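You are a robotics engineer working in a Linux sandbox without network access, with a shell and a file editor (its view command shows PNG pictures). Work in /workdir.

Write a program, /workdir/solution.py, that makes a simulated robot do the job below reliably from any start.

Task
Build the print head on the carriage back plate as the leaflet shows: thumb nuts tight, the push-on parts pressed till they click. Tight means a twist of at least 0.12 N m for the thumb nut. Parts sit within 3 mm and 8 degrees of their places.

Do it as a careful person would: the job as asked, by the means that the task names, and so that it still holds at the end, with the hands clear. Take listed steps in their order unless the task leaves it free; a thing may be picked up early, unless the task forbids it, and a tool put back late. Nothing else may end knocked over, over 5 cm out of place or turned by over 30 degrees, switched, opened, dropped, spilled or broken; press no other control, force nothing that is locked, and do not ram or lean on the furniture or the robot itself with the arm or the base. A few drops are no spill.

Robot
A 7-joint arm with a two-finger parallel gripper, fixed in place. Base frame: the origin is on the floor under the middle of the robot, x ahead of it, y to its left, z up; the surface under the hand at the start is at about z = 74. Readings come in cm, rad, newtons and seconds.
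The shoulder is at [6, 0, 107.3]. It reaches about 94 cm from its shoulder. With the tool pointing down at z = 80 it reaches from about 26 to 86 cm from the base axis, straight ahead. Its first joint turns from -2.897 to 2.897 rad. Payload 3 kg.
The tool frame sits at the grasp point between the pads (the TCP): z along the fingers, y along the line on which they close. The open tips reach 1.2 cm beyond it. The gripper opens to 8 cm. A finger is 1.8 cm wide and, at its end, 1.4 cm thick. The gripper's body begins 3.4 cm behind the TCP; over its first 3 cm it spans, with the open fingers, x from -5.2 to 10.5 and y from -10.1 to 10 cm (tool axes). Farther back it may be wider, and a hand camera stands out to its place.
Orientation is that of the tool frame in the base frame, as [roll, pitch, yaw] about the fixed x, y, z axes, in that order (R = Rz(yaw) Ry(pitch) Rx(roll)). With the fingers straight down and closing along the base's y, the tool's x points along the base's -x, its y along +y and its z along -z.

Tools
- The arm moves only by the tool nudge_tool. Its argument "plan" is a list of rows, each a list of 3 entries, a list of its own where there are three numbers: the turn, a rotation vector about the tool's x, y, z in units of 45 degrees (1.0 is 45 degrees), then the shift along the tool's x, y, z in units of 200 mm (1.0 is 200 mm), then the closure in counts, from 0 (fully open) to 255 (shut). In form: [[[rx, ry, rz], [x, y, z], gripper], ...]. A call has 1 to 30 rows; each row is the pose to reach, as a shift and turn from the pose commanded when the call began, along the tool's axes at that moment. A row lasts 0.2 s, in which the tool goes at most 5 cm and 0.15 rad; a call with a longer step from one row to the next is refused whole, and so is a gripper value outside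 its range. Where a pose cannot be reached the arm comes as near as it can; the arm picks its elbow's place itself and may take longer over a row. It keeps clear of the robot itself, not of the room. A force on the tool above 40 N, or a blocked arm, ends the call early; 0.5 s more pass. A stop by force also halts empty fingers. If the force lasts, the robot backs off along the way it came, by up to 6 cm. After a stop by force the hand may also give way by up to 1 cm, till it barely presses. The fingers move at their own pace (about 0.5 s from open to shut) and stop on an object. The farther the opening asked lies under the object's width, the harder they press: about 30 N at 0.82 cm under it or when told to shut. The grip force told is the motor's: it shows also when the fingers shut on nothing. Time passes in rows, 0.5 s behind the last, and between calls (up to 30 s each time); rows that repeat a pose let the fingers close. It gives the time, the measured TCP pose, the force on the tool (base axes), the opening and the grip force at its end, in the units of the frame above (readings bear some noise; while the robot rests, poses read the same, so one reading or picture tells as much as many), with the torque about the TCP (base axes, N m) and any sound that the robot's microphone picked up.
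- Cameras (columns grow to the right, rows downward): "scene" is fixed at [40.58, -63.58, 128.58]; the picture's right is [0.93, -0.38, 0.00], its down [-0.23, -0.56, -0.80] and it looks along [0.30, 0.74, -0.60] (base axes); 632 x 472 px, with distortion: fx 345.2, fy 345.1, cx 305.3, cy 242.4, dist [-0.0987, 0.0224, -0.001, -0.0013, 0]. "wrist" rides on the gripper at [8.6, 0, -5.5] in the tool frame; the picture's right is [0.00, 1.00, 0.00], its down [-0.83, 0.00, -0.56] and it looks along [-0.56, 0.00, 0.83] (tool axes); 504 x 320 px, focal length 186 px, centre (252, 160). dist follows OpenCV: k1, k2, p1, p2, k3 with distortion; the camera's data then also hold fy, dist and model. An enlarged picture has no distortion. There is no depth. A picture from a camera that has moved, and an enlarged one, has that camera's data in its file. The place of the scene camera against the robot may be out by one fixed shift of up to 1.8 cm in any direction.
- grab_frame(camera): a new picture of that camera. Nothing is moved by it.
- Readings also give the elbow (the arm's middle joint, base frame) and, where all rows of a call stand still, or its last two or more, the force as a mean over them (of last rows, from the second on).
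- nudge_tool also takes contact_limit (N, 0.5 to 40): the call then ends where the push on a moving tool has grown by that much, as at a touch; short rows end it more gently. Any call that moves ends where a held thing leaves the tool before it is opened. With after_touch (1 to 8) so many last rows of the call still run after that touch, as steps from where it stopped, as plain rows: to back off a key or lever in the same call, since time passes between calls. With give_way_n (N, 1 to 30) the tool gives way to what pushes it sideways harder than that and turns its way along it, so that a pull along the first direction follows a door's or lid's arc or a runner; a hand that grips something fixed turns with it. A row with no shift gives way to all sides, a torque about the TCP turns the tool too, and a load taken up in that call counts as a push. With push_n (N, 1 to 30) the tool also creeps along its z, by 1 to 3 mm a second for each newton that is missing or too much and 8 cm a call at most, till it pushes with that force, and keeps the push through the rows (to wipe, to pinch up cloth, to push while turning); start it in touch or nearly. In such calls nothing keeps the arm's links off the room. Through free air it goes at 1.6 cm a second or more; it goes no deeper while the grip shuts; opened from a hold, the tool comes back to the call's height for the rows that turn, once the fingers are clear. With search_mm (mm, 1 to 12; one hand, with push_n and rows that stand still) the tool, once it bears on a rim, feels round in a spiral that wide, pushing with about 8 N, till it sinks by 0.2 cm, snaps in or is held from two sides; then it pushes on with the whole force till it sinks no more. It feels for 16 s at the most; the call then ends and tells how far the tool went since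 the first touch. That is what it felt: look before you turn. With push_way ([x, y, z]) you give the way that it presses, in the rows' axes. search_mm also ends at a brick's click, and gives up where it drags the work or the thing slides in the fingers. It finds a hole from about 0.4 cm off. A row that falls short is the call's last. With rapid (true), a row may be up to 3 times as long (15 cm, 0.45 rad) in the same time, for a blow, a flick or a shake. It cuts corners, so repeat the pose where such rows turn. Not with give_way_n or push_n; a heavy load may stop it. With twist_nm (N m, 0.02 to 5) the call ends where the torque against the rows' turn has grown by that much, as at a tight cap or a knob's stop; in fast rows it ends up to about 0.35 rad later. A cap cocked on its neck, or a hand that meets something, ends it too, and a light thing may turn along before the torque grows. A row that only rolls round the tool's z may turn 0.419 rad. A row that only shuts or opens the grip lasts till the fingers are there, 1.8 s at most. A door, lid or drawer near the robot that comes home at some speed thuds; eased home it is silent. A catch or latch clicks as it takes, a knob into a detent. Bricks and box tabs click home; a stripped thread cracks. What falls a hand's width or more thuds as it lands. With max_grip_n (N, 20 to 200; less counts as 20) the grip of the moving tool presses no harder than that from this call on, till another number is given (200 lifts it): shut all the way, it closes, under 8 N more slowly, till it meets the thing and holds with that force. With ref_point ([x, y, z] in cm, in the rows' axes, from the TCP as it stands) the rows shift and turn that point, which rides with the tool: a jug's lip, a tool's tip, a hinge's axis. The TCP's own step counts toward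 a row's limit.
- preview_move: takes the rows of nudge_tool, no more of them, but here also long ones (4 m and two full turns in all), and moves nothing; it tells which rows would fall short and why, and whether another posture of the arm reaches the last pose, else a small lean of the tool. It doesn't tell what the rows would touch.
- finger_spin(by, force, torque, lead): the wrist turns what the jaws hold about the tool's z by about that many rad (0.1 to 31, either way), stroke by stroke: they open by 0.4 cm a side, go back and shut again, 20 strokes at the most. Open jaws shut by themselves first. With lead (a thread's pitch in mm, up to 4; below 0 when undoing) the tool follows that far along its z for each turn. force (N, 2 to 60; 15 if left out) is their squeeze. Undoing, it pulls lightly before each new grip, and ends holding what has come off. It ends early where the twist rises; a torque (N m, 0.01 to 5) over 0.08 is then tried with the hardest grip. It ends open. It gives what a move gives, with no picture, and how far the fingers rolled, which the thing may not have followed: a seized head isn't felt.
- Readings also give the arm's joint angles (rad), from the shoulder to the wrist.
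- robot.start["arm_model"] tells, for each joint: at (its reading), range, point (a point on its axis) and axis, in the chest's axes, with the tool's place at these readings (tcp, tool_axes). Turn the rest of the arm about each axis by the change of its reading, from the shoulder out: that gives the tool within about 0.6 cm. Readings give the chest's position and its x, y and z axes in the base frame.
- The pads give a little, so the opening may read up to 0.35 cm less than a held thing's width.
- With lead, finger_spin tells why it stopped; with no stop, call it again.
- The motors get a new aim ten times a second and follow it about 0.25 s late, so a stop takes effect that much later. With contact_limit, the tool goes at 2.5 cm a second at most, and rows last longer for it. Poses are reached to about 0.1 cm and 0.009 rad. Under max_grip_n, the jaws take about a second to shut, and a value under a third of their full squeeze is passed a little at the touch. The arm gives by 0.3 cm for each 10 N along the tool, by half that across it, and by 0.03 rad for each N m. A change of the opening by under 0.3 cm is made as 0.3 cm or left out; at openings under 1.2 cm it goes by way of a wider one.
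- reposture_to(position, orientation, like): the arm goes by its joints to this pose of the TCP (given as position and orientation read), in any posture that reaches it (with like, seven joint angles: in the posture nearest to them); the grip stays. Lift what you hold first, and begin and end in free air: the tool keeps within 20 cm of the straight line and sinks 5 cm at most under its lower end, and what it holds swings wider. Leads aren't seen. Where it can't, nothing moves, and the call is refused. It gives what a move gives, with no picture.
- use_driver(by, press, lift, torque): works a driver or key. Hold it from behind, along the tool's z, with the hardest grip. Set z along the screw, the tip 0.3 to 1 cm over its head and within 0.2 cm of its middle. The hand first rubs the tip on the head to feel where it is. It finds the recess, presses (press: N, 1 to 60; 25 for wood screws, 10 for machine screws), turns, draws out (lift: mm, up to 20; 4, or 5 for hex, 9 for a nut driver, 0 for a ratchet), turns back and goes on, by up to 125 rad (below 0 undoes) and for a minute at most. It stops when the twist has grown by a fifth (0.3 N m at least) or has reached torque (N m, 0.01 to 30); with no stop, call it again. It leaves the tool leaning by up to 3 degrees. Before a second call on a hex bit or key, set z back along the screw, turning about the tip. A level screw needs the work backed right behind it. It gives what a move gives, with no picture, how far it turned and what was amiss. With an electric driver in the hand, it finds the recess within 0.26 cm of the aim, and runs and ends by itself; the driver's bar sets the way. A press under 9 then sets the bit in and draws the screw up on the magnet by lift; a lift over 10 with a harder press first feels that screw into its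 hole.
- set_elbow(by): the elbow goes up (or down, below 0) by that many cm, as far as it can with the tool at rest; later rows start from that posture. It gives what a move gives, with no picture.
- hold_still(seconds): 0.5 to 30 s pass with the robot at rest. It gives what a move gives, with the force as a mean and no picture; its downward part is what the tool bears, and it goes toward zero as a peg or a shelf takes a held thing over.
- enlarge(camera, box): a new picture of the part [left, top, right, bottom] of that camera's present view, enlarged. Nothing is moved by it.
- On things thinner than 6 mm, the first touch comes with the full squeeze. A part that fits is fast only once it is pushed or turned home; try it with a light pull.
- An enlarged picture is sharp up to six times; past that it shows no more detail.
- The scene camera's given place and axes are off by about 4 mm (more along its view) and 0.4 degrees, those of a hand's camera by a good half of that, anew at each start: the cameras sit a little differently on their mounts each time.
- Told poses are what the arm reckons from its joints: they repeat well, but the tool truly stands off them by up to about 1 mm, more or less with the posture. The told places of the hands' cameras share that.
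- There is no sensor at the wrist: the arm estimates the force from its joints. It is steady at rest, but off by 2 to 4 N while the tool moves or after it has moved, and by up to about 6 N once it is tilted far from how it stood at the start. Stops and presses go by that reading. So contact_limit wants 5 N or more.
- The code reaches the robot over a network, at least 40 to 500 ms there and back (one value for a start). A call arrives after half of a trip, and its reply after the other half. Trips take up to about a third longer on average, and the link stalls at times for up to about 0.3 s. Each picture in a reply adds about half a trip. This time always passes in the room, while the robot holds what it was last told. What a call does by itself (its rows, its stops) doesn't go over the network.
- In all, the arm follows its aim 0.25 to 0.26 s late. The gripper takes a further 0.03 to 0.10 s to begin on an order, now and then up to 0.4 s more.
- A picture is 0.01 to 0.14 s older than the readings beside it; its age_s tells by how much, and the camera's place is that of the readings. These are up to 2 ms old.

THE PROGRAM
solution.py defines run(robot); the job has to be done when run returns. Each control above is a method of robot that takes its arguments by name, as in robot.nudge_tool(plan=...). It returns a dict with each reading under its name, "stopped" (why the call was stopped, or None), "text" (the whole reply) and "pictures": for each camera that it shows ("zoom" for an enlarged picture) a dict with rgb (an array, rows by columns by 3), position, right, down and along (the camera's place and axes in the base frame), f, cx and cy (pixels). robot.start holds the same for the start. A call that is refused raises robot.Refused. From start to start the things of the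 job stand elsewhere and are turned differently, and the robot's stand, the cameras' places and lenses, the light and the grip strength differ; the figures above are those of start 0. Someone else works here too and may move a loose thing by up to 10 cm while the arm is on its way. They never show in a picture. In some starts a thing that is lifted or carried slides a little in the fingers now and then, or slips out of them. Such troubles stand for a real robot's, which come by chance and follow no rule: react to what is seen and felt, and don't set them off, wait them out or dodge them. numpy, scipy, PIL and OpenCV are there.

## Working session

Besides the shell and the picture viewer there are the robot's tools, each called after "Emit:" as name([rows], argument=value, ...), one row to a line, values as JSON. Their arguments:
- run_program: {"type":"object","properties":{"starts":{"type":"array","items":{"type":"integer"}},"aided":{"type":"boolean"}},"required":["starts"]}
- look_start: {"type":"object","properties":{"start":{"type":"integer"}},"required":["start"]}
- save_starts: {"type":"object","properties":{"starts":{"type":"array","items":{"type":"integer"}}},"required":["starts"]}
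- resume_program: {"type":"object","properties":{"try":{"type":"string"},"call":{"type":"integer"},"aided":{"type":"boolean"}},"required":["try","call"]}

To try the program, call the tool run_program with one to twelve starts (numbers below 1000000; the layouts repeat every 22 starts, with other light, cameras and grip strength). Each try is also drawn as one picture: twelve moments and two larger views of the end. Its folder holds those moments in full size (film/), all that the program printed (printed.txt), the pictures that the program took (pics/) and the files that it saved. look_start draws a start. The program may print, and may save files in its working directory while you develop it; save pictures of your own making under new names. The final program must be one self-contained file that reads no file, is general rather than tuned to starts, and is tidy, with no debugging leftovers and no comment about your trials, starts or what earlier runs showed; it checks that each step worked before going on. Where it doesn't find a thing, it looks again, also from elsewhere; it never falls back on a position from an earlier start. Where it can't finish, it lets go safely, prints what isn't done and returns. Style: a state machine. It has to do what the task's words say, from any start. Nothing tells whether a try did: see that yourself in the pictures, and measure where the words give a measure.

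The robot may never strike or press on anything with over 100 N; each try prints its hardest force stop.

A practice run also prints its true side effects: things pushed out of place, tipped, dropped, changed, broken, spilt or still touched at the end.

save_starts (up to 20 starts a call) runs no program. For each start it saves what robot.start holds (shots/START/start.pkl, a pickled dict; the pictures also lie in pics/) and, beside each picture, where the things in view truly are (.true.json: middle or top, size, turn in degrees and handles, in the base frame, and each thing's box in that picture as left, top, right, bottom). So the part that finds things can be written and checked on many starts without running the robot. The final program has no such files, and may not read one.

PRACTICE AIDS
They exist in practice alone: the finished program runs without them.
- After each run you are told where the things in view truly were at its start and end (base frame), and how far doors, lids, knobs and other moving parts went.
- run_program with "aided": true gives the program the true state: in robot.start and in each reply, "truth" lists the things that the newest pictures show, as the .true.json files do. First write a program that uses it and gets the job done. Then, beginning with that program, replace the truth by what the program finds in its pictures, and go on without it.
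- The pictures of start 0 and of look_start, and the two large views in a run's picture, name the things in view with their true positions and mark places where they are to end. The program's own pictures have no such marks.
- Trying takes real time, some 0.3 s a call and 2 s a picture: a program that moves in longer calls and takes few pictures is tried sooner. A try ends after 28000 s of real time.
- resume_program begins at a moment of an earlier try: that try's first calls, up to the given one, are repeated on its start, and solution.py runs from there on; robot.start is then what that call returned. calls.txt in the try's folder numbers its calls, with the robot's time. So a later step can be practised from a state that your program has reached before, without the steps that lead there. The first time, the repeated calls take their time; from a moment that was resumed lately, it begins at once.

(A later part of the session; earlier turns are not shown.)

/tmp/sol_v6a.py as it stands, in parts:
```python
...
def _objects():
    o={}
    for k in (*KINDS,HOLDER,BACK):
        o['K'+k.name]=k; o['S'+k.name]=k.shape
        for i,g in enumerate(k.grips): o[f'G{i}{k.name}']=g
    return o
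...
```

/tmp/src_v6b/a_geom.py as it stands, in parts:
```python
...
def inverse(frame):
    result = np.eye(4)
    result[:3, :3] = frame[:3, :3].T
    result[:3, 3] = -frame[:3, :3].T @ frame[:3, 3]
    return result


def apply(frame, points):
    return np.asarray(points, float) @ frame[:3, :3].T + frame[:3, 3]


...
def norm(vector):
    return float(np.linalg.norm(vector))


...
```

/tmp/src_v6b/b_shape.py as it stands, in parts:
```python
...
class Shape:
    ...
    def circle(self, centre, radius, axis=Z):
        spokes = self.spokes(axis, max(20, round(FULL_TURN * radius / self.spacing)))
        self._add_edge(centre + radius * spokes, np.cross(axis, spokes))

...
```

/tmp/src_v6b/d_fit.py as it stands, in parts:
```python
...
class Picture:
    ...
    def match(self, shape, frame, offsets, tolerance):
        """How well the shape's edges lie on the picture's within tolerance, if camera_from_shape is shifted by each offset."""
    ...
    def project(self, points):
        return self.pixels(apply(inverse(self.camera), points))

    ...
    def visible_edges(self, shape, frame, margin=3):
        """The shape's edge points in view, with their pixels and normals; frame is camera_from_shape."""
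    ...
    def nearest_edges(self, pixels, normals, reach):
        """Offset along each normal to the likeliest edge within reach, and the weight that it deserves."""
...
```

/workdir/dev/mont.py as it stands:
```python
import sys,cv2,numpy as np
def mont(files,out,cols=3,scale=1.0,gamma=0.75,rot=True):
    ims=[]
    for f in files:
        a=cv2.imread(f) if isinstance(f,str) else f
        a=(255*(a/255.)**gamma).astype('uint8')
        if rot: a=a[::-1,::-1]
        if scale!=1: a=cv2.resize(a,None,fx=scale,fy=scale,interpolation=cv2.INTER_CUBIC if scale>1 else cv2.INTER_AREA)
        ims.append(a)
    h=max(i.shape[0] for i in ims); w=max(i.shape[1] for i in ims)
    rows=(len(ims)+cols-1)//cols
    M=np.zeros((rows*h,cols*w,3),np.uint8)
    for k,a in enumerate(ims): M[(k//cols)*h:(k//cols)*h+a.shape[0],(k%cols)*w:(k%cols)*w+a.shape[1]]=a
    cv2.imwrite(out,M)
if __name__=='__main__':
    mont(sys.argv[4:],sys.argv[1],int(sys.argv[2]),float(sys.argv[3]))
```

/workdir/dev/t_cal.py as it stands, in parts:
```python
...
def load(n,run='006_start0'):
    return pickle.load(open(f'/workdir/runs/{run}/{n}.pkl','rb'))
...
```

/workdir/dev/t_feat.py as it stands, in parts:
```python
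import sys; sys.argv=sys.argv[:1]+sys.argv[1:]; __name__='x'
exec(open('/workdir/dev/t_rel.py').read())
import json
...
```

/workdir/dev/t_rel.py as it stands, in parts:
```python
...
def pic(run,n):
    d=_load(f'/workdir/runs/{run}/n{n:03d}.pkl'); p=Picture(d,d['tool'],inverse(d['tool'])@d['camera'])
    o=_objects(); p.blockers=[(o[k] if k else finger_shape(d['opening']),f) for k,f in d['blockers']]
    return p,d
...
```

```bash
cd /workdir && for r in 027_start0 027_start1 027_start3 027_start4 027_start7; do echo == $r; grep -E "LOST|back off|gone|examine|likely|no room|lies otherwise|survey|drag|approach.*(right|shift)" runs/$r/log.txt | cut -c1-170 | head -48; done
```

```text
== 027_start0
41 survey 20 missing [] early []
260 approach thumb nut [74.10 42.46 74.65] shift [.00 .00 1.00] 1.05 0.14 0 1.40
295 approach thumb nut [75.77 12.34 74.65] shift [.00 -.00 1.00] 1.05 0.28 0 0.60
332 approach hot end [76.53 1.88 75.08] shift [.00 .00 1.00] 1.22 0.49 0 0.40
365 LOST hot end [61.28 12.06 81.36] rel [4.48 .81 7.35] from [58.40 -1.20 75.58]  injected drop
377 likely hot end [55.30 2.90 83.30 57.40 -2.80 75.80]
389 examine hot end [57.36 -2.77 75.80] 0.80 0.86 [60.34 -2.19 75.09] [.01 -.01 1.00] 74.01 #89 #90 #91
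389 approach hot end [60.34 -2.19 75.09] shift [.01 -.01 1.00] 0.43 0.00 0 1.40
429 approach clamp [75.37 26.87 74.47] shift [.00 1.00 .00] 0.56 0.00 0 0.60
448 approach clamp [56.15 34.35 74.47] right [-.00 1.00 -.00] 1.40 -0.87 0 1.40
478 LOST clamp [63.80 16.56 81.55] rel [-.01 3.34 7.54] from [55.20 34.40 76.80]  injected drop
492 likely clamp [64.30 26.10 74.60 67.90 19.20 84.80 59.80 23.10 84.20]
504 examine clamp [64.25 26.08 74.60] 0.90 0.96 [65.34 25.12 74.85] [-.00 -.94 -.33] 73.97 #111 #112 #113
504 approach clamp [65.34 25.12 74.85] shift [-.00 -.94 -.33] 1.30 -0.14 0 0.20
525 approach clamp [54.46 34.55 74.47] right [-.00 -1.00 .00] 1.41 -0.87 0 1.40
589 LOST yellow duct [57.29 19.25 81.45] rel [-2.72 -3.16 7.44] from [75.51 -10.30 76.00]  injected drop
604 likely yellow duct [58.10 11.10 80.00 58.10 22.20 79.70 64.10 21.30 79.70 62.30 13.80 77.90 63.80 19.20 84.80]
615 examine yellow duct [58.07 11.14 80.00] 0.20 0.43 [57.93 10.45 79.43] [-.96 .10 .26] 78.03 #133 #134 #135
631 examine yellow duct [58.07 22.24 79.70] 0.22 0.55 [58.21 22.16 79.03] [.87 .26 .43] 77.17 #136 #137 #138
647 examine yellow duct [64.07 21.34 79.70] 0.24 0.49 [64.46 21.54 79.05] [.87 -.01 .49] 77.39 #139 #140 #141
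663 likely yellow duct [58.10 10.80 79.70 62.00 13.80 79.40 58.10 22.20 79.70 64.10 21.30 79.70]
674 examine yellow duct [61.96 13.81 79.40] 0.90 0.99 [61.94 13.42 79.53] [-.44 .80 .41] 78.09 #145 #146 #147
674 approach yellow duct [61.94 13.42 79.53] shift [-.44 .80 .41] -0.04 -0.28 0 0.20
688 back off 2.47 [.40 -.36 .71 .002 -.003 -.004]  row 6: touch
699 likely yellow duct [57.90 10.90 79.70 61.80 13.90 79.40 57.90 22.30 79.70 63.90 21.40 79.40]
711 examine yellow duct [57.93 10.88 79.70] 0.15 0.52 [58.37 10.72 78.94] [.94 .33 .12] 77.25 #152 #153 #154
727 examine yellow duct [61.83 13.88 79.40] 0.85 0.99 [61.78 13.48 79.50] [-.43 .80 .41] 78.06 #155 #156 #157
727 approach yellow duct [61.78 13.48 79.50] shift [-.43 .80 .41] -3.20 0.49 0 0.40
756 approach yellow duct [58.47 -1.48 75.10] right [.00 1.00 -.00] -1.08 -0.87 0 1.40
757 back off 2.45 [-.39 .46 4.70 -1.08 -.585 .000] {'out of reach, approached as far as the arm can': 'row 2 (row 2: joint 5, 6 at its end (1 is at the shoulder); short b
776 likely yellow duct []
792 likely yellow duct []
812 likely yellow duct []
833 likely yellow duct []
844 likely yellow duct []
860 likely yellow duct []
881 likely yellow duct []
899 likely yellow duct []
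922 likely yellow duct []
939 likely yellow duct []
950 likely yellow duct []
951 likely yellow duct []
960 likely yellow duct []
976 likely yellow duct []
1000 likely yellow duct []
1023 likely yellow duct []
1035 likely yellow duct []
1042 likely yellow duct []
== 027_start1
57 gone wheel [68.83 -7.70 74.50] 0.45
67 survey 20 missing [] early []
294 LOST front plate [60.56 6.52 81.26] rel [-.05 .05 7.27] from [55.92 -10.76 76.37]  injected drop
314 likely front plate [58.30 -5.00 74.30]
328 examine front plate [58.33 -4.97 74.30] 0.79 0.99 [58.47 -6.36 76.43] [-.20 -.03 .98] 73.97 #62 #63 #64
361 likely front plate [58.10 -6.20 74.30]
376 examine front plate [58.07 -6.16 74.30] 0.81 0.98 [58.47 -6.35 76.51] [-.20 -.03 .98] 74.03 #68 #69 #70
398 gone wheel [63.83 -7.83 75.19] 0.19
409 likely front plate [58.10 -6.20 74.30]
424 examine front plate [58.07 -6.15 74.30] 0.81 0.99 [58.47 -6.35 76.48] [-.20 -.03 .98] 74.01 #74 #75 #76
457 likely front plate [58.10 -6.20 74.30]
472 examine front plate [58.07 -6.15 74.30] 0.80 0.99 [58.45 -6.37 76.48] [-.20 -.03 .98] 74.00 #80 #81 #82
495 gone wheel [63.86 -7.82 75.19] 0.26
506 likely front plate [58.00 -6.20 74.30]
521 examine front plate [58.05 -6.17 74.30] 0.79 0.99 [58.47 -6.36 76.51] [-.20 -.03 .98] 74.04 #86 #87 #88
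544 gone wheel [63.80 -8.33 75.19] 0.22
554 likely front plate [58.10 -6.20 74.30]
569 examine front plate [58.07 -6.16 74.30] 0.77 0.98 [58.42 -6.35 76.46] [-.20 -.03 .98] 73.96 #92 #93 #94
593 gone wheel [63.86 -7.84 75.19] 0.25
603 likely front plate [58.30 -6.20 74.30]
618 examine front plate [58.32 -6.15 74.30] 0.80 0.99 [58.46 -6.36 76.48] [-.20 -.03 .98] 74.02 #98 #99 #100
642 gone wheel [63.85 -7.87 75.19] 0.21
653 likely front plate [58.10 -6.20 74.30]
668 examine front plate [58.06 -6.16 74.30] 0.77 0.98 [58.44 -6.31 76.54] [-.20 -.04 .98] 74.06 #104 #105 #106
691 gone wheel [63.85 -8.23 75.19] 0.21
702 likely front plate [58.30 -6.10 74.30]
716 examine front plate [58.34 -6.11 74.30] 0.80 0.99 [58.45 -6.34 76.47] [-.20 -.03 .98] 74.00 #110 #111 #112
== 027_start3
44 survey 20 missing [] early []
281 approach thumb nut [48.79 65.85 74.65] shift [-.00 -.00 1.00] 3.14 -0.14 0 1.00
332 LOST hot end [42.15 51.13 81.70] rel [.04 .49 7.60] from [35.54 28.73 75.58]  injected drop
346 gone wheel [38.71 44.15 74.50] 0.23
346 likely hot end [37.30 41.50 75.20 35.50 43.00 82.10 42.10 44.80 84.20]
358 examine hot end [37.34 41.52 75.20] 0.77 0.85 [38.04 44.38 77.05] [.01 .60 .80] 74.04 #89 #90 #91
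358 approach hot end [38.04 44.38 77.05] shift [.01 .60 .80] 1.28 -0.63 0 1.00
427 gone spacer [48.56 56.11 74.60] 0.00
427 likely hot end [40.10 49.10 80.00]
438 examine hot end [40.09 49.07 80.00] 0.84 0.81 [42.17 51.14 79.71] [-.99 .13 .01] 78.18 #106 #107 #108
465 gone spacer [48.60 56.16 74.60] 0.00
465 likely hot end [40.00 49.20 80.00]
476 examine hot end [39.97 49.24 80.00] 0.83 0.82 [42.18 51.12 79.70] [-.99 .13 -.01] 78.17 #112 #113 #114
502 gone spacer [48.53 56.17 74.60] 0.00
502 likely hot end [40.00 49.20 80.00]
514 examine hot end [39.98 49.22 80.00] 0.84 0.81 [42.19 51.14 79.68] [-.99 .13 .00] 78.15 #118 #119 #120
541 gone spacer [48.56 56.20 74.60] 0.00
541 likely hot end [40.30 48.90 80.00]
552 examine hot end [40.29 48.94 80.00] 0.64 0.80 [42.17 51.18 79.45] [-.99 .16 .00] 77.81 #124 #125 #126
578 gone spacer [48.58 56.20 74.60] 0.00
578 likely hot end [40.00 49.30 80.00]
589 examine hot end [39.97 49.28 80.00] 0.63 0.81 [42.15 51.19 79.46] [-.99 .16 -.00] 77.82 #130 #131 #132
616 gone spacer [48.63 56.18 74.60] 0.00
616 likely hot end [40.00 49.30 80.00]
627 examine hot end [39.95 49.29 80.00] 0.62 0.81 [42.15 51.20 79.41] [-.99 .15 .04] 77.76 #136 #137 #138
654 gone spacer [46.71 57.12 74.60] 0.03
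654 likely hot end [40.00 49.10 80.00]
669 likely hot end [66.90 23.20 78.50 72.60 28.30 77.60 82.20 13.30 75.80]
683 examine hot end [66.89 23.18 78.50] 0.20 1.00 [69.17 23.20 79.04] [-.08 -.07 .99] 77.87 #145 #146 #147
705 examine hot end [72.59 28.28 77.60] 0.09 1.00 [76.96 28.55 77.59] [-.26 -.50 .82] 75.06 #148 #149 #150
732 examine hot end [82.19 13.28 75.80] 0.19 0.19 [84.86 13.18 74.52] [.06 -.71 .70] 71.21 #151 #152 #153
755 likely hot end [40.10 49.10 80.00]
765 likely hot end [55.80 71.60 78.80 67.20 58.70 76.40]
769 examine hot end [55.80 71.63 78.80] 0.62 0.06 [58.28 73.59 78.42] [.23 -.59 .77] 75.55 #160 #161 #162
784 examine hot end [67.20 58.73 76.40] 0.59 0.00 [68.98 61.19 76.65] [-.18 -.61 .77] 73.72 #163 #164 #165
806 likely hot end [40.10 47.80 81.20 41.60 51.40 75.50]
817 examine hot end [40.12 47.80 81.20] 0.65 0.80 [42.17 51.23 79.46] [.03 .17 .99] 77.77 #169 #170 #171
817 approach hot end [42.17 51.23 79.46] shift [.03 .17 .99] 0.77 -0.14 0 0.40
863 approach clamp [39.86 72.42 74.47] right [-.00 1.00 -.00] -3.18 -0.87 0 1.40
898 LOST clamp [37.63 55.28 81.46] rel [-6.09 .20 7.36] from [24.46 57.13 76.80]  injected drop
933 approach yellow duct [72.33 44.35 75.10] shift [.00 .00 1.00] 1.55 0.28 0 1.40
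961 LOST yellow duct [37.68 50.35 81.42] rel [-2.55 -3.23 7.32] from [52.72 32.11 76.00]  injected drop
978 likely yellow duct [36.10 53.00 80.00 43.90 45.20 80.00 42.70 41.00 75.50 41.20 56.60 79.70 47.50 50.00 80.00]
989 examine yellow duct [36.12 52.95 80.00] 0.20 0.50 [36.04 53.24 79.17] [.83 .19 .53] 77.33 #200 #201 #202
1006 examine yellow duct [43.92 45.15 80.00] 0.22 0.46 [44.52 44.97 78.72] [.81 -.10 .58] 76.94 #203 #204 #205
1022 examine yellow duct [42.72 40.95 75.50] 0.83 0.96 [43.08 41.27 75.32] [.14 .99 -.00] 74.05 #206 #207 #208
1022 approach yellow duct [43.08 41.27 75.32] shift [.14 .99 -.00] 2.08 0.00 -0.17 0.20
1040 approach yellow duct [47.82 32.76 75.10] right [-.00 1.00 -.00] -0.91 -0.87 0 1.40
== 027_start4
42 survey 20 missing [] early []
189 approach wheel [81.75 35.53 74.50] shift [.00 .00 1.00] 0.00 0.38 0 1.40
244 LOST front plate [49.56 2.27 80.30] rel [9.26 -10.92 6.27] from [37.90 -3.20 76.38]  injected drop
380 LOST hot end [66.38 4.33 81.13] rel [7.18 5.90 7.10] from [71.27 -2.25 75.58]  injected drop
393 gone clamp [77.72 -1.31 74.47] 0.32
393 likely hot end [77.10 7.20 75.80 81.00 -2.10 81.80]
406 examine hot end [77.12 7.17 75.80] 0.80 0.80 [77.60 4.38 75.05] [-1.00 -.00 .01] 73.97 #85 #86 #87
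431 likely hot end [77.50 7.30 75.50 83.80 -2.00 77.00 84.40 14.20 79.70 79.30 3.70 84.50]
445 examine hot end [77.50 7.28 75.50] 0.79 0.81 [77.64 4.36 75.03] [-1.00 .01 -.03] 73.88 #91 #92 #93
460 approach hot end [77.55 4.41 75.08] shift [-.00 -.00 1.00] -0.68 0.28 0.87 1.00
481 lies otherwise 0.75 157.00 20.10 [-.12 .09 -.00 .000 .002 -.083] #99
498 approach clamp [78.24 -1.29 74.47] shift [-.00 1.00 -.00] 0.78 0.38 0 1.00
504 lies otherwise 0.98 126.85 -0.31 [1.61 -.67 .01 -.001 -.001 -.823] #106
504 approach clamp [79.87 -2.10 74.48] shift [.00 1.00 .00] 0.01 0.00 0 1.40
522 approach clamp [66.22 -6.18 74.47] right [-.00 1.00 -.00] -1.41 -0.87 0 1.40
557 LOST clamp [63.71 11.52 81.59] rel [.00 3.22 7.56] from [64.92 -5.94 76.80]  injected drop
573 likely clamp [64.20 7.90 81.80 61.80 13.30 74.30]
585 examine clamp [64.23 7.91 81.80] 0.81 0.90 [64.12 9.55 81.22] [-.02 -.01 1.00] 79.88 #119 #120 #121
585 approach clamp [64.12 9.55 81.22] shift [-.02 -.01 1.00] 1.68 0.00 0 1.40
688 LOST green duct [57.24 8.84 81.27] rel [2.69 -3.24 7.24] from [77.58 -14.25 76.00]  injected drop
705 likely green duct [60.10 6.90 80.00]
718 examine green duct [60.14 6.94 80.00] 0.87 0.70 [60.50 7.17 79.14] [-.01 .00 1.00] 78.03 #144 #145 #146
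718 approach green duct [60.50 7.17 79.14] shift [-.01 .00 1.00] -0.25 0.00 0 0.20
776 LOST shroud [64.22 23.27 81.55] rel [-11.75 3.72 7.52] from [64.87 32.85 76.60]  injected drop
778 approach shroud [72.20 22.88 75.99] shift [-.00 1.00 -.00] 2.34 0.00 0 1.40
803 approach shroud [46.49 21.43 76.00] right [.00 1.00 -.00] -4.23 -0.87 0 1.40
892 LOST guard [47.99 8.32 83.43] rel [3.22 -12.49 9.40] from [48.07 8.36 75.35]  injected drop
== 027_start7
33 gone spacer [32.28 66.16 74.50] 0.44
50 survey 20 missing [] early []
403 approach clamp [70.62 49.42 74.47] shift [-.00 1.00 -.00] -2.98 -0.28 0 0.60
428 approach clamp [48.29 38.38 74.47] right [.00 1.00 .00] -0.57 -0.87 0 1.00
461 LOST clamp [40.45 56.76 81.54] rel [-.03 3.23 7.50] from [48.72 38.34 76.80]  injected drop
476 approach clamp [40.09 43.13 74.47] shift [.00 1.00 -.00] 1.92 0.14 0 1.00
496 approach clamp [34.22 38.45 74.47] right [.00 1.00 -.00] -0.64 -0.87 0 1.40
584 approach green duct [74.36 44.45 75.10] shift [-.00 .00 1.00] 0.44 0.28 0 1.40
614 LOST green duct [37.79 50.23 81.27] rel [2.69 -3.28 7.23] from [50.25 40.45 76.00]  injected drop
631 likely green duct [40.00 48.10 81.20]
643 examine green duct [40.03 48.11 81.20] 0.73 0.86 [39.90 48.61 80.98] [.00 .01 1.00] 79.87 #132 #133 #134
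643 approach green duct [39.90 48.61 80.98] shift [.00 .01 1.00] 2.15 0.00 0 1.40
697 LOST shroud [41.63 54.52 81.51] rel [2.38 2.48 7.47] from [57.27 50.21 76.60]  injected drop
722 approach fan [30.21 75.39 74.50] shift [-.00 -.00 1.00] 0.95 0.14 0 1.40
771 LOST guard [39.33 68.90 83.42] rel [-9.39 11.05 9.38] from [39.39 68.85 75.35]  injected drop
```

```bash
cd /workdir && python3 dev/mont.py /tmp/m.png 3 1.0 runs/027_start6/n026.jpg runs/027_start6/n027.jpg runs/027_start6/n030.jpg runs/027_start6/n037.jpg runs/027_start6/n038.jpg runs/027_start6/n066.jpg; head -24 runs/027_start6/log.txt | cut -c1-200; grep -h "close look" runs/027_start6/log.txt | head -3; grep "jig " runs/*_start6/log.txt | cut -c1-250
```

```text
7 jig guess [.50 .87] [41.65 58.12 74.13] -0.79
17 jig [41.69 58.09 74.16] -0.79 [.83 .88 .80] [.04 -.03 .03 .001 -.001 .003] [.00 .00 .00 .002 .000 -.000] [8.85 -.02 -6.05] 0.10
21 scan [11.29 60.26 74.16] [('guard', [14.6, 58.0, 74.4], 0.92), ('wheel', [26.6, 53.0, 74.5], 0.66)] [] #0
24 scan [27.53 43.97 74.16] [('thumb nut', [36.1, 49.0, 74.6], 0.91), ('wheel', [29.3, 48.9, 74.5], 0.71), ('spacer', [30.8, 44.4, 74.5], 0.73)] [('guard', [41.0, 34.0], 0.56), ('fan', [41.0, 34.0], 0
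27 scan [43.77 27.69 74.16] [('fan', [41.1, 34.3, 74.5], 0.81)] [('hot end', [66.0, 24.0], 0.66), ('guard', [41.0, 34.0], 0.57)] #2
31 scan [56.51 40.40 74.16] [('front plate', [52.7, 42.2, 75.4], 0.77), ('clamp', [56.5, 50.8, 74.5], 0.9), ('yellow duct', [62.3, 34.4, 75.1], 0.96), ('green duct', [52.7, 58.4, 75.1], 0.81)] [] #3
35 scan [40.27 56.68 74.16] [('thumb nut', [36.1, 70.5, 74.7], 0.91), ('spacer', [44.3, 66.8, 74.5], 0.83), ('spacer', [28.1, 63.4, 74.5], 0.71)] [] #4
38 scan [24.03 72.97 74.16] [('wheel', [24.5, 70.0, 74.5], 0.72)] [] #5
40 scan [36.78 85.68 74.16] [('thumb nut', [45.3, 74.3, 74.6], 0.93), ('wheel', [42.3, 78.2, 74.5], 0.77)] [] #6
43 scan [53.02 69.39 74.16] [('hot end', [65.3, 59.9, 75.1], 0.68), ('thumb nut', [52.7, 68.9, 74.7], 0.92), ('spacer', [53.5, 64.1, 74.5], 0.69)] [('shroud', [61.0, 55.0], 0.84)] #7
46 scan [69.26 53.11 74.16] [('shroud', [60.7, 55.1, 76.3], 0.86)] [] #8
52 scan [29.26 48.87 74.50] [('wheel', [29.4, 49.0, 74.5], 0.74)] [] #9
52 survey 20 missing [] early []
-- call 35 real 63
52 approach spacer [30.76 44.45 74.50] seat [-.00 -.00 1.00] 1.83 0.00 0 1.40
56 close look 0.55 [.05 .10 .00 -.000 .000 -.000] #10
58 scan [30.76 44.45 74.50] [('spacer', [30.8, 44.4, 74.5], 0.81)] [] #11
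-- call 40 real 69
58 approach spacer [30.80 44.44 74.50] seat [.00 .00 1.00] 1.83 0.00 0 1.40
60 close look 0.59 [-.01 .12 .00 .000 .000 -.000] #12
64 gripped 1.09 35.10 [.01 .03 .05 .000 -.002 .000]
67 held 1.00 [.08 -.01 -.14 -.000 -.014 -.000] [.05 .04 .01] #13
67 base back plate 0.88 [50.00] [-.01 .02 .00 .000 .000 -.001] #14
68 over [-.01 .06 .03 .004 .001 .004]
56 close look 0.55 [.05 .10 .00 -.000 .000 -.000] #10
60 close look 0.59 [-.01 .12 .00 .000 .000 -.000] #12
91 close look 0.54 [-.19 -.08 .00 -.000 -.000 -.000] #19
runs/017_start6/log.txt:7 jig guess [.61 .87] [41.60 58.14 74.11] -0.79
runs/017_start6/log.txt:18 jig [41.68 58.10 74.13] -0.79 [.83 .89 .79] [.08 -.04 .02 .000 -.001 .003] [.00 -.00 -.00 .001 .000 -.000] [8.85 -.02 -6.05] 0.10
runs/027_start6/log.txt:7 jig guess [.50 .87] [41.65 58.12 74.13] -0.79
runs/027_start6/log.txt:17 jig [41.69 58.09 74.16] -0.79 [.83 .88 .80] [.04 -.03 .03 .001 -.001 .003] [.00 .00 .00 .002 .000 -.000] [8.85 -.02 -6.05] 0.10
```

View /tmp/m.png

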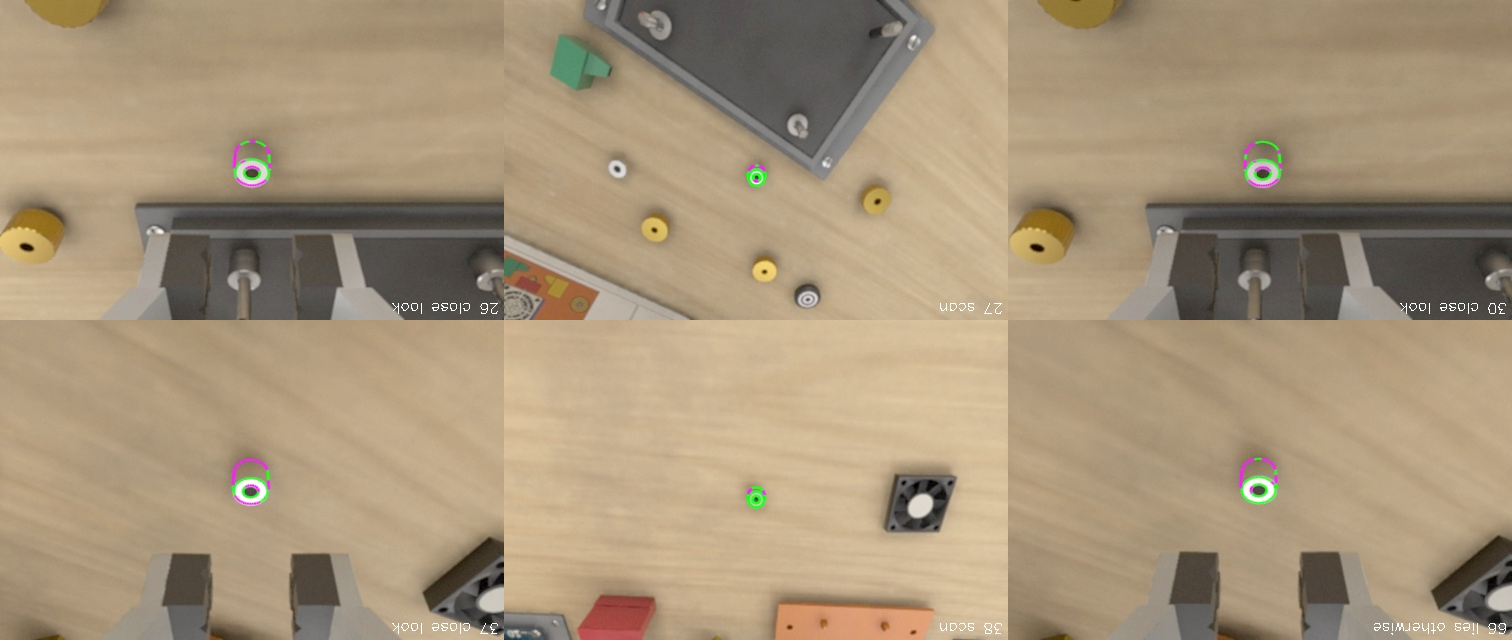

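Emit:
save_starts(starts=[110,111,112,113,114,115,116,117,118,119,120,121,122,123,124,125,126,127,128,129])

```text
shots/110: start.pkl, pics/000_scene.true.json, pics/000_wrist.true.json
shots/111: start.pkl, pics/000_scene.true.json, pics/000_wrist.true.json
shots/112: start.pkl, pics/000_scene.true.json, pics/000_wrist.true.json
shots/113: start.pkl, pics/000_scene.true.json, pics/000_wrist.true.json
shots/114: start.pkl, pics/000_scene.true.json, pics/000_wrist.true.json
shots/115: start.pkl, pics/000_scene.true.json, pics/000_wrist.true.json
shots/116: start.pkl, pics/000_scene.true.json, pics/000_wrist.true.json
shots/117: start.pkl, pics/000_scene.true.json, pics/000_wrist.true.json
shots/118: start.pkl, pics/000_scene.true.json, pics/000_wrist.true.json
shots/119: start.pkl, pics/000_scene.true.json, pics/000_wrist.true.json
shots/120: start.pkl, pics/000_scene.true.json, pics/000_wrist.true.json
shots/121: start.pkl, pics/000_scene.true.json, pics/000_wrist.true.json
shots/122: start.pkl, pics/000_scene.true.json, pics/000_wrist.true.json
shots/123: start.pkl, pics/000_scene.true.json, pics/000_wrist.true.json
shots/124: start.pkl, pics/000_scene.true.json, pics/000_wrist.true.json
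shots/125: start.pkl, pics/000_scene.true.json, pics/000_wrist.true.json
shots/126: start.pkl, pics/000_scene.true.json, pics/000_wrist.true.json
shots/127: start.pkl, pics/000_scene.true.json, pics/000_wrist.true.json
shots/128: start.pkl, pics/000_scene.true.json, pics/000_wrist.true.json
shots/129: start.pkl, pics/000_scene.true.json, pics/000_wrist.true.json
```

Emit:
save_starts(starts=[132,133,134,135,136,137,138,139,140,141,142,143,144,145,146,147,148,149,150,151])

```text
shots/132: start.pkl, pics/000_scene.true.json, pics/000_wrist.true.json
shots/133: start.pkl, pics/000_scene.true.json, pics/000_wrist.true.json
shots/134: start.pkl, pics/000_scene.true.json, pics/000_wrist.true.json
shots/135: start.pkl, pics/000_scene.true.json, pics/000_wrist.true.json
shots/136: start.pkl, pics/000_scene.true.json, pics/000_wrist.true.json
shots/137: start.pkl, pics/000_scene.true.json, pics/000_wrist.true.json
shots/138: start.pkl, pics/000_scene.true.json, pics/000_wrist.true.json
shots/139: start.pkl, pics/000_scene.true.json, pics/000_wrist.true.json
shots/140: start.pkl, pics/000_scene.true.json, pics/000_wrist.true.json
shots/141: start.pkl, pics/000_scene.true.json, pics/000_wrist.true.json
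shots/142: start.pkl, pics/000_scene.true.json, pics/000_wrist.true.json
shots/143: start.pkl, pics/000_scene.true.json, pics/000_wrist.true.json
shots/144: start.pkl, pics/000_scene.true.json, pics/000_wrist.true.json
shots/145: start.pkl, pics/000_scene.true.json, pics/000_wrist.true.json
shots/146: start.pkl, pics/000_scene.true.json, pics/000_wrist.true.json
shots/147: start.pkl, pics/000_scene.true.json, pics/000_wrist.true.json
shots/148: start.pkl, pics/000_scene.true.json, pics/000_wrist.true.json
shots/149: start.pkl, pics/000_scene.true.json, pics/000_wrist.true.json
shots/150: start.pkl, pics/000_scene.true.json, pics/000_wrist.true.json
shots/151: start.pkl, pics/000_scene.true.json, pics/000_wrist.true.json
```

Emit:
save_starts(starts=[154,155,156,157,158,159,160,161,162,163,164,165,166,167,168,169,170,171,172,173])

```text
shots/154: start.pkl, pics/000_scene.true.json, pics/000_wrist.true.json
shots/155: start.pkl, pics/000_scene.true.json, pics/000_wrist.true.json
shots/156: start.pkl, pics/000_scene.true.json, pics/000_wrist.true.json
shots/157: start.pkl, pics/000_scene.true.json, pics/000_wrist.true.json
shots/158: start.pkl, pics/000_scene.true.json, pics/000_wrist.true.json
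shots/159: start.pkl, pics/000_scene.true.json, pics/000_wrist.true.json
shots/160: start.pkl, pics/000_scene.true.json, pics/000_wrist.true.json
shots/161: start.pkl, pics/000_scene.true.json, pics/000_wrist.true.json
shots/162: start.pkl, pics/000_scene.true.json, pics/000_wrist.true.json
shots/163: start.pkl, pics/000_scene.true.json, pics/000_wrist.true.json
shots/164: start.pkl, pics/000_scene.true.json, pics/000_wrist.true.json
shots/165: start.pkl, pics/000_scene.true.json, pics/000_wrist.true.json
shots/166: start.pkl, pics/000_scene.true.json, pics/000_wrist.true.json
shots/167: start.pkl, pics/000_scene.true.json, pics/000_wrist.true.json
shots/168: start.pkl, pics/000_scene.true.json, pics/000_wrist.true.json
shots/169: start.pkl, pics/000_scene.true.json, pics/000_wrist.true.json
shots/170: start.pkl, pics/000_scene.true.json, pics/000_wrist.true.json
shots/171: start.pkl, pics/000_scene.true.json, pics/000_wrist.true.json
shots/172: start.pkl, pics/000_scene.true.json, pics/000_wrist.true.json
shots/173: start.pkl, pics/000_scene.true.json, pics/000_wrist.true.json
```

```bash
cd /workdir && cat > dev/t_cams.py <<'E'
import pickle,glob,cv2,numpy as np
rows=[]
for d in sorted(glob.glob('/workdir/shots/*'),key=lambda s:int(s.split('/')[-1])):
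    s=pickle.load(open(d+'/start.pkl','rb')); w=s['pictures']['wrist']; im=np.asarray(w['rgb']).astype(np.float32)
    g=im.mean(2)
    hp=g-cv2.GaussianBlur(g,(0,0),1.0); noise=1.48*np.median(np.abs(hp))
    def grad(sig):
        b=cv2.GaussianBlur(g,(0,0),sig); return np.hypot(cv2.Sobel(b,5,1,0),cv2.Sobel(b,5,0,1))/8
    a,b=grad(0.5),grad(2.0); m=(b>np.percentile(b,98))&(a>=cv2.dilate(a,np.ones((3,3)))*0.9)
    r=np.median(a[m]/b[m]); sig2=(4+.5-r*r*(.25+.5))/(r*r-1)
    med=np.median(im.reshape(-1,3),0)
    rows.append((int(d.split('/')[-1]),np.sqrt(max(sig2,0)),noise,*med,np.log((med[0]+8)/(med[1]+8)),np.log((med[2]+8)/(med[1]+8)),w['f'],(im.max(2)>250).mean()))
R=np.array(rows); np.set_printoptions(precision=2,suppress=True,linewidth=200)
names='start blur noise R G B red blue f sat'.split()
for i in range(1,R.shape[1]):
    o=np.argsort(R[:,i]); print(names[i],'low',[(int(R[k,0]),round(R[k,i],2)) for k in o[:5]],'high',[(int(R[k,0]),round(R[k,i],2)) for k in o[::-1][:8]],'median',round(np.median(R[:,i]),2))
print(R[:20])
E
python3 dev/t_cams.py | sed 's/np.float64//g'
```

```text
blur low [(1, (0.0)), (2, (0.0)), (5, (0.0)), (4, (0.0)), (13, (0.0))] high [(6, (0.92)), (10, (0.83)), (139, (0.77)), (141, (0.73)), (136, (0.73)), (127, (0.68)), (151, (0.65)), (154, (0.63))] median 0.19
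noise low [(151, (1.06)), (6, (1.1)), (138, (1.11)), (142, (1.12)), (124, (1.13))] high [(113, (2.58)), (169, (2.54)), (140, (2.4)), (115, (2.4)), (9, (2.37)), (7, (2.35)), (133, (2.27)), (14, (2.26))] median 1.72
R low [(142, (82.0)), (143, (88.0)), (163, (95.0)), (117, (98.0)), (160, (104.0))] high [(171, (188.0)), (7, (187.0)), (118, (168.0)), (162, (168.0)), (136, (166.0)), (120, (161.0)), (145, (160.0)), (112, (158.0))] median 132.5
G low [(142, (68.0)), (143, (78.0)), (163, (80.0)), (117, (83.0)), (160, (85.0))] high [(7, (156.0)), (171, (150.0)), (136, (141.0)), (118, (141.0)), (120, (137.0)), (145, (136.0)), (14, (135.0)), (167, (134.0))] median 109.0
B low [(142, (53.0)), (163, (59.0)), (150, (60.0)), (18, (62.0)), (143, (62.0))] high [(7, (115.0)), (171, (109.0)), (136, (109.0)), (167, (107.0)), (14, (104.0)), (118, (104.0)), (145, (103.0)), (132, (103.0))] median 81.0
red low [(167, (0.07)), (19, (0.09)), (12, (0.1)), (139, (0.1)), (16, (0.11))] high [(162, (0.33)), (114, (0.24)), (150, (0.23)), (124, (0.23)), (159, (0.23)), (123, (0.22)), (148, (0.22)), (171, (0.22))] median 0.17
blue low [(13, (-0.36)), (173, (-0.35)), (8, (-0.35)), (18, (-0.35)), (162, (-0.34))] high [(6, (-0.16)), (166, (-0.18)), (160, (-0.19)), (119, (-0.2)), (141, (-0.2)), (132, (-0.2)), (143, (-0.21)), (16, (-0.21))] median -0.27
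f low [(0, (186.1)), (1, (186.1)), (2, (186.1)), (3, (186.1)), (4, (186.1))] high [(173, (186.1)), (172, (186.1)), (171, (186.1)), (170, (186.1)), (169, (186.1)), (168, (186.1)), (167, (186.1)), (166, (186.1))] median 186.1
sat low [(0, (0.0)), (5, (0.0)), (12, (0.0)), (10, (0.0)), (13, (0.0))] high [(7, (0.0)), (171, (0.0)), (165, (0.0)), (157, (0.0)), (144, (0.0)), (117, (0.0)), (138, (0.0)), (14, (0.0))] median 0.0
[[  0.     0.44   1.25 117.    98.    72.     0.16  -0.28 186.1    0.  ]
 [  1.     0.     2.09 152.   128.    94.     0.16  -0.29 186.1    0.  ]
 [  2.     0.     2.01 153.   130.    94.     0.15  -0.3  186.1    0.  ]
 [  3.     0.08   1.32 137.   116.    81.     0.16  -0.33 186.1    0.  ]
 [  4.     0.     1.46 132.   111.    86.     0.16  -0.24 186.1    0.  ]
 [  5.     0.     1.74 129.   106.    81.     0.18  -0.25 186.1    0.  ]
 [  6.     0.92   1.1  132.   113.    95.     0.15  -0.16 186.1    0.  ]
 [  7.     0.5    2.35 187.   156.   115.     0.17  -0.29 186.1    0.  ]
 [  8.     0.     1.55 117.    94.    64.     0.2   -0.35 186.1    0.  ]
 [  9.     0.     2.37 118.    96.    68.     0.19  -0.31 186.1    0.  ]
 [ 10.     0.83   1.17 126.   106.    83.     0.16  -0.23 186.1    0.  ]
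 [ 11.     0.58   1.96 136.   114.    86.     0.17  -0.26 186.1    0.  ]
 [ 12.     0.26   1.97 121.   109.    86.     0.1   -0.22 186.1    0.  ]
 [ 13.     0.     2.11 155.   124.    84.     0.21  -0.36 186.1    0.  ]
 [ 14.     0.41   2.26 158.   135.   104.     0.15  -0.24 186.1    0.  ]
 [ 15.     0.     1.75 118.   102.    78.     0.14  -0.25 186.1    0.  ]
 [ 16.     0.3    1.94 111.    99.    79.     0.11  -0.21 186.1    0.  ]
 [ 17.     0.     1.42 112.    89.    66.     0.21  -0.27 186.1    0.  ]
 [ 18.     0.2    1.79 112.    91.    62.     0.19  -0.35 186.1    0.  ]
 [ 19.     0.     1.59 114.   104.    78.     0.09  -0.26 186.1    0.  ]]
```

```bash
cd /workdir && cat > dev/t_shares.py <<'E'
import glob,re,sys,collections,numpy as np
D=collections.defaultdict(list)
for f in sorted(glob.glob('/workdir/runs/*/log.txt')):
    run=f.split('/')[-2]
    if run[:3]<sys.argv[1]: continue
    kind=None
    for l in open(f):
        w=l.split()
        if len(w)<3: continue
        if w[1]=='approach': kind=l.split(' [')[0].split(' ',2)[2]
        elif w[1]=='close': D['close',kind].append((float(w[3]),run,w[-1]))
        elif w[1]=='held': D['held',kind].append((float(w[2]),run,w[-1]))
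        elif w[1] in('CHECK','base'):
            m=re.match(r'\d+ \w+ ([a-z ]+) ([\d.]+)',l); D[w[1],m.group(1)].append((float(m.group(2)),run,w[-1]))
for k in sorted(D):
    v=sorted(D[k]); a=np.array([x[0] for x in v]); print(k,len(v),np.percentile(a,[10,50]).round(2),' '.join(f'{s:.2f}:{r[1:3]}_{r[9:]}{n}' for s,r,n in [x for x in v if x[0]>.36 and x[1]!='027_start6'][:6]))
E
python3 dev/t_shares.py 022
```

```text
('CHECK', 'clamp') 32 [0.23 0.88] 0.77:24_17#97 0.81:26_19#161 0.82:25_16#117 0.82:26_11#117 0.82:26_13#147 0.87:24_10#124
('CHECK', 'fan') 14 [0.83 0.88] 0.82:24_14#155 0.84:24_18#130 0.84:25_16#143 0.87:26_11#143 0.87:26_13#185 0.87:26_2#142
('CHECK', 'front plate') 21 [0.16 0.85] 0.82:24_10#80 0.83:25_13#259 0.83:26_11#78 0.84:24_14#69 0.84:27_3#57 0.85:24_17#60
('CHECK', 'green duct') 17 [0.17 0.95] 0.93:24_14#145 0.94:27_7#142 0.95:25_16#131 0.95:26_11#129 0.95:26_19#180 0.96:24_16#107
('CHECK', 'guard') 13 [0.95 0.96] 0.95:24_18#135 0.95:26_11#148 0.95:26_19#200 0.95:27_7#163 0.96:24_10#160 0.96:24_14#160
('CHECK', 'hot end') 28 [0.19 0.82] 0.52:24_14#103 0.53:24_14#107 0.53:27_3#100 0.54:24_14#109 0.54:27_3#102 0.58:24_14#101
('CHECK', 'shroud') 13 [0.87 0.89] 0.86:24_16#112 0.87:24_10#141 0.87:26_11#136 0.88:24_14#150 0.88:25_16#136 0.88:27_7#149
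('CHECK', 'spacer') 105 [0.11 0.82] 0.61:24_18#32 0.65:24_16#25 0.70:24_14#18 0.70:24_18#20 0.71:26_13#32 0.71:26_2#14
('CHECK', 'thumb nut') 81 [0.11 0.89] 0.78:25_13#280 0.79:27_7#83 0.82:25_19#115 0.82:27_7#78 0.83:26_11#88 0.83:27_3#67
('CHECK', 'wheel') 98 [0.13 0.95] 0.90:24_14#56 0.91:24_14#63 0.92:24_14#61 0.92:24_16#47 0.92:24_16#52 0.92:24_18#56
('CHECK', 'yellow duct') 19 [0.12 0.93] 0.90:24_14#138 0.93:24_17#104 0.93:24_18#111 0.93:26_11#124 0.94:27_7#121 0.95:24_16#102
('base', 'back plate') 559 [0.  0.9] 0.40:26_13#85 0.50:25_19#95 0.52:27_7#42 0.55:24_18#17 0.56:24_10#54 0.56:24_14#53
('base', 'front plate') 197 [0.77 0.86] 0.58:26_13#177 0.64:26_13#164 0.71:24_14#137 0.71:25_16#134 0.71:27_0#126 0.72:27_0#123
('base', 'shroud') 53 [0.52 0.74] 0.40:27_4#175 0.44:25_16#147 0.50:26_11#147 0.58:24_14#158 0.60:24_14#159 0.62:26_11#146
('close', 'clamp') 61 [0.8  0.88] 0.42:26_19#151 0.73:26_11#113 0.77:26_19#149 0.77:27_7#97 0.80:27_4#109 0.81:27_3#179
('close', 'fan') 20 [0.9  0.93] 0.90:24_10#142 0.90:27_4#165 0.91:24_10#144 0.91:24_14#151 0.91:26_11#139 0.92:24_18#126
('close', 'front plate') 24 [0.86 0.91] 0.84:27_0#53 0.86:27_7#64 0.87:24_18#65 0.88:24_14#65 0.88:25_16#53 0.88:26_11#74
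('close', 'green duct') 23 [0.91 0.98] 0.82:27_4#147 0.87:24_14#139 0.90:24_15#115 0.93:24_10#132 0.95:26_13#167 0.96:26_19#176
('close', 'guard') 19 [0.94 0.95] 0.93:24_16#118 0.94:24_14#156 0.94:25_11#160 0.94:26_13#186 0.94:26_19#196 0.95:24_10#151
('close', 'hot end') 37 [0.76 0.83] 0.58:27_4#98 0.72:24_10#109 0.73:26_19#139 0.76:24_10#106 0.76:27_0#83 0.77:24_14#95
('close', 'shroud') 20 [0.81 0.88] 0.79:24_18#119 0.79:27_4#156 0.81:24_18#117 0.85:26_2#133 0.85:27_4#158 0.85:27_7#145
('close', 'spacer') 197 [0.48 0.66] 0.39:25_11#141 0.42:25_13#85 0.44:25_11#190 0.44:25_19#28 0.46:25_11#127 0.46:25_11#393
('close', 'thumb nut') 123 [0.73 0.89] 0.60:25_16#90 0.60:25_19#161 0.61:25_19#141 0.61:25_19#153 0.62:25_19#118 0.62:25_19#165
('close', 'wheel') 92 [0.91 0.95] 0.85:26_19#76 0.90:24_10#51 0.90:24_14#50 0.90:24_17#48 0.91:24_14#40 0.91:24_14#57
('close', 'yellow duct') 47 [0.86 0.95] 0.65:27_3#230 0.80:27_3#232 0.83:26_19#167 0.84:24_14#134 0.86:24_16#96 0.86:27_0#158
('held', 'clamp') 53 [0.77 0.83] 0.67:26_2#111 0.70:24_18#97 0.71:24_14#124 0.75:26_11#110 0.77:24_10#121 0.77:27_7#107
('held', 'fan') 18 [0.86 0.9 ] 0.84:27_7#153 0.86:24_10#145 0.86:26_11#140 0.87:24_16#114 0.87:24_18#127 0.87:26_13#182
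('held', 'front plate') 22 [0.54 0.84] 0.42:24_15#58 0.42:24_15#59 0.51:24_15#60 0.78:26_11#75 0.80:24_18#66 0.81:27_7#65
('held', 'green duct') 22 [0.79 0.97] 0.50:27_7#136 0.62:27_7#137 0.79:24_14#140 0.81:27_4#148 0.83:24_15#116 0.85:26_13#168
('held', 'guard') 17 [0.91 0.94] 0.90:24_10#155 0.91:24_10#152 0.91:24_10#157 0.91:25_11#161 0.93:24_10#154 0.93:24_14#157
('held', 'hot end') 34 [0.56 0.82] 0.39:24_10#107 0.45:27_4#96 0.47:26_19#140 0.56:26_11#103 0.56:26_19#141 0.58:27_0#84
('held', 'shroud') 17 [0.66 0.74] 0.65:24_10#138 0.65:27_7#146 0.67:26_11#133 0.68:27_4#159 0.70:24_16#109 0.70:24_18#120
('held', 'spacer') 99 [0.86 1.  ] 0.64:26_13#38 0.69:25_13#165 0.69:25_13#212 0.77:25_13#169 0.79:25_13#201 0.80:24_18#29
('held', 'thumb nut') 90 [0.83 0.99] 0.62:25_16#97 0.63:25_16#95 0.71:26_19#121 0.74:26_19#113 0.77:26_19#111 0.78:25_19#125
('held', 'wheel') 84 [0.94 0.96] 0.87:24_15#46 0.88:26_2#68 0.93:24_14#58 0.93:25_13#250 0.93:27_7#59 0.94:24_14#51
('held', 'yellow duct') 29 [0.3  0.85] 0.76:26_2#122 0.77:24_16#99 0.78:24_18#108 0.82:27_7#118 0.83:24_16#97 0.83:25_16#121
```

```bash
cd /workdir && cat > dev/t_spacer.py <<'E'
__name__='x'
exec(open('/workdir/dev/t_rel.py').read())
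import collections
kindname=sys.argv[1]; what=sys.argv[2]
crops=[];R=collections.defaultdict(list)
for f in sorted(glob.glob('/workdir/runs/02[2-9]*/log.txt')):
    run=f.split('/')[-2]; kind=None; n0=0
    for l in open(f):
        w=l.split()
        if len(w)<3: continue
        if w[1]=='approach': kind=l.split(' [')[0].split(' ',2)[2]
        if w[1]==what and kind==kindname and n0<2:
            p,d=pic(run,int(w[-1][1:])); k=_objects()['K'+kind]; fr=d['things'][0][1]
            if fr[2,2]<.9: continue
            n0+=1
            pts,px,n=p.visible_edges(k.shape,inverse(p.camera)@fr); off,wt=p.nearest_edges(px,n,2); hit=(wt>0)&(np.abs(off)<1.2)
            eye=apply(inverse(fr),p.camera[:3,3]); near=pts[:,:2]@eye[:2]>0
            c=p.project(apply(fr,k.middle)); out=np.sign(((px-p.project(apply(fr,(0,0,1))))*n).sum(1))
            for q,h,nr,o,ww,s in zip(pts,hit,near,off,wt,out):
                r=round(norm(q[:2]),2); z=round(q[2],2); key=('side',) if .05<z<.95 else (r,z,bool(nr))
                R[key].append((h,o*s if ww>0 else np.nan))
            if n0==1:
                im=cv2.getRectSubPix(p.rgb[...,::-1].copy(),(70,70),tuple(map(float,c))); im=cv2.resize(im,None,fx=3,fy=3,interpolation=cv2.INTER_CUBIC)
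                for q,h in zip(px,hit): cv2.circle(im,tuple(int(v) for v in ((q-c+34.5)*3+1)),1,(0,255,0) if h else (255,0,255),-1)
                cv2.putText(im,f'{run[1:3]}_{run[9:]} {hit.mean():.2f}',(2,14),0,.5,(255,255,255)); crops.append(im)
for k in sorted(R,key=str): a=np.array(R[k],float); print(k,len(a),a[:,0].mean().round(2),np.nanmedian(a[:,1]).round(2))
crops=crops[-28:]; crops+=[crops[0]*0]*(-len(crops)%7)
cv2.imwrite('/tmp/m.png',np.vstack([np.hstack(crops[i:i+7]) for i in range(0,len(crops),7)]))
E
python3 dev/t_spacer.py spacer close
```

```text
('side',) 880 0.27 -1.06
(0.26, np.float64(1.0), False) 425 0.9 -0.4
(0.26, np.float64(1.0), True) 415 0.99 -0.36
(0.56, np.float64(1.0), False) 880 1.0 0.11
(0.56, np.float64(1.0), True) 880 0.81 0.5
(0.59, np.float64(0.03), False) 84 0.25 0.42
(0.59, np.float64(0.03), True) 954 0.5 -0.28
```

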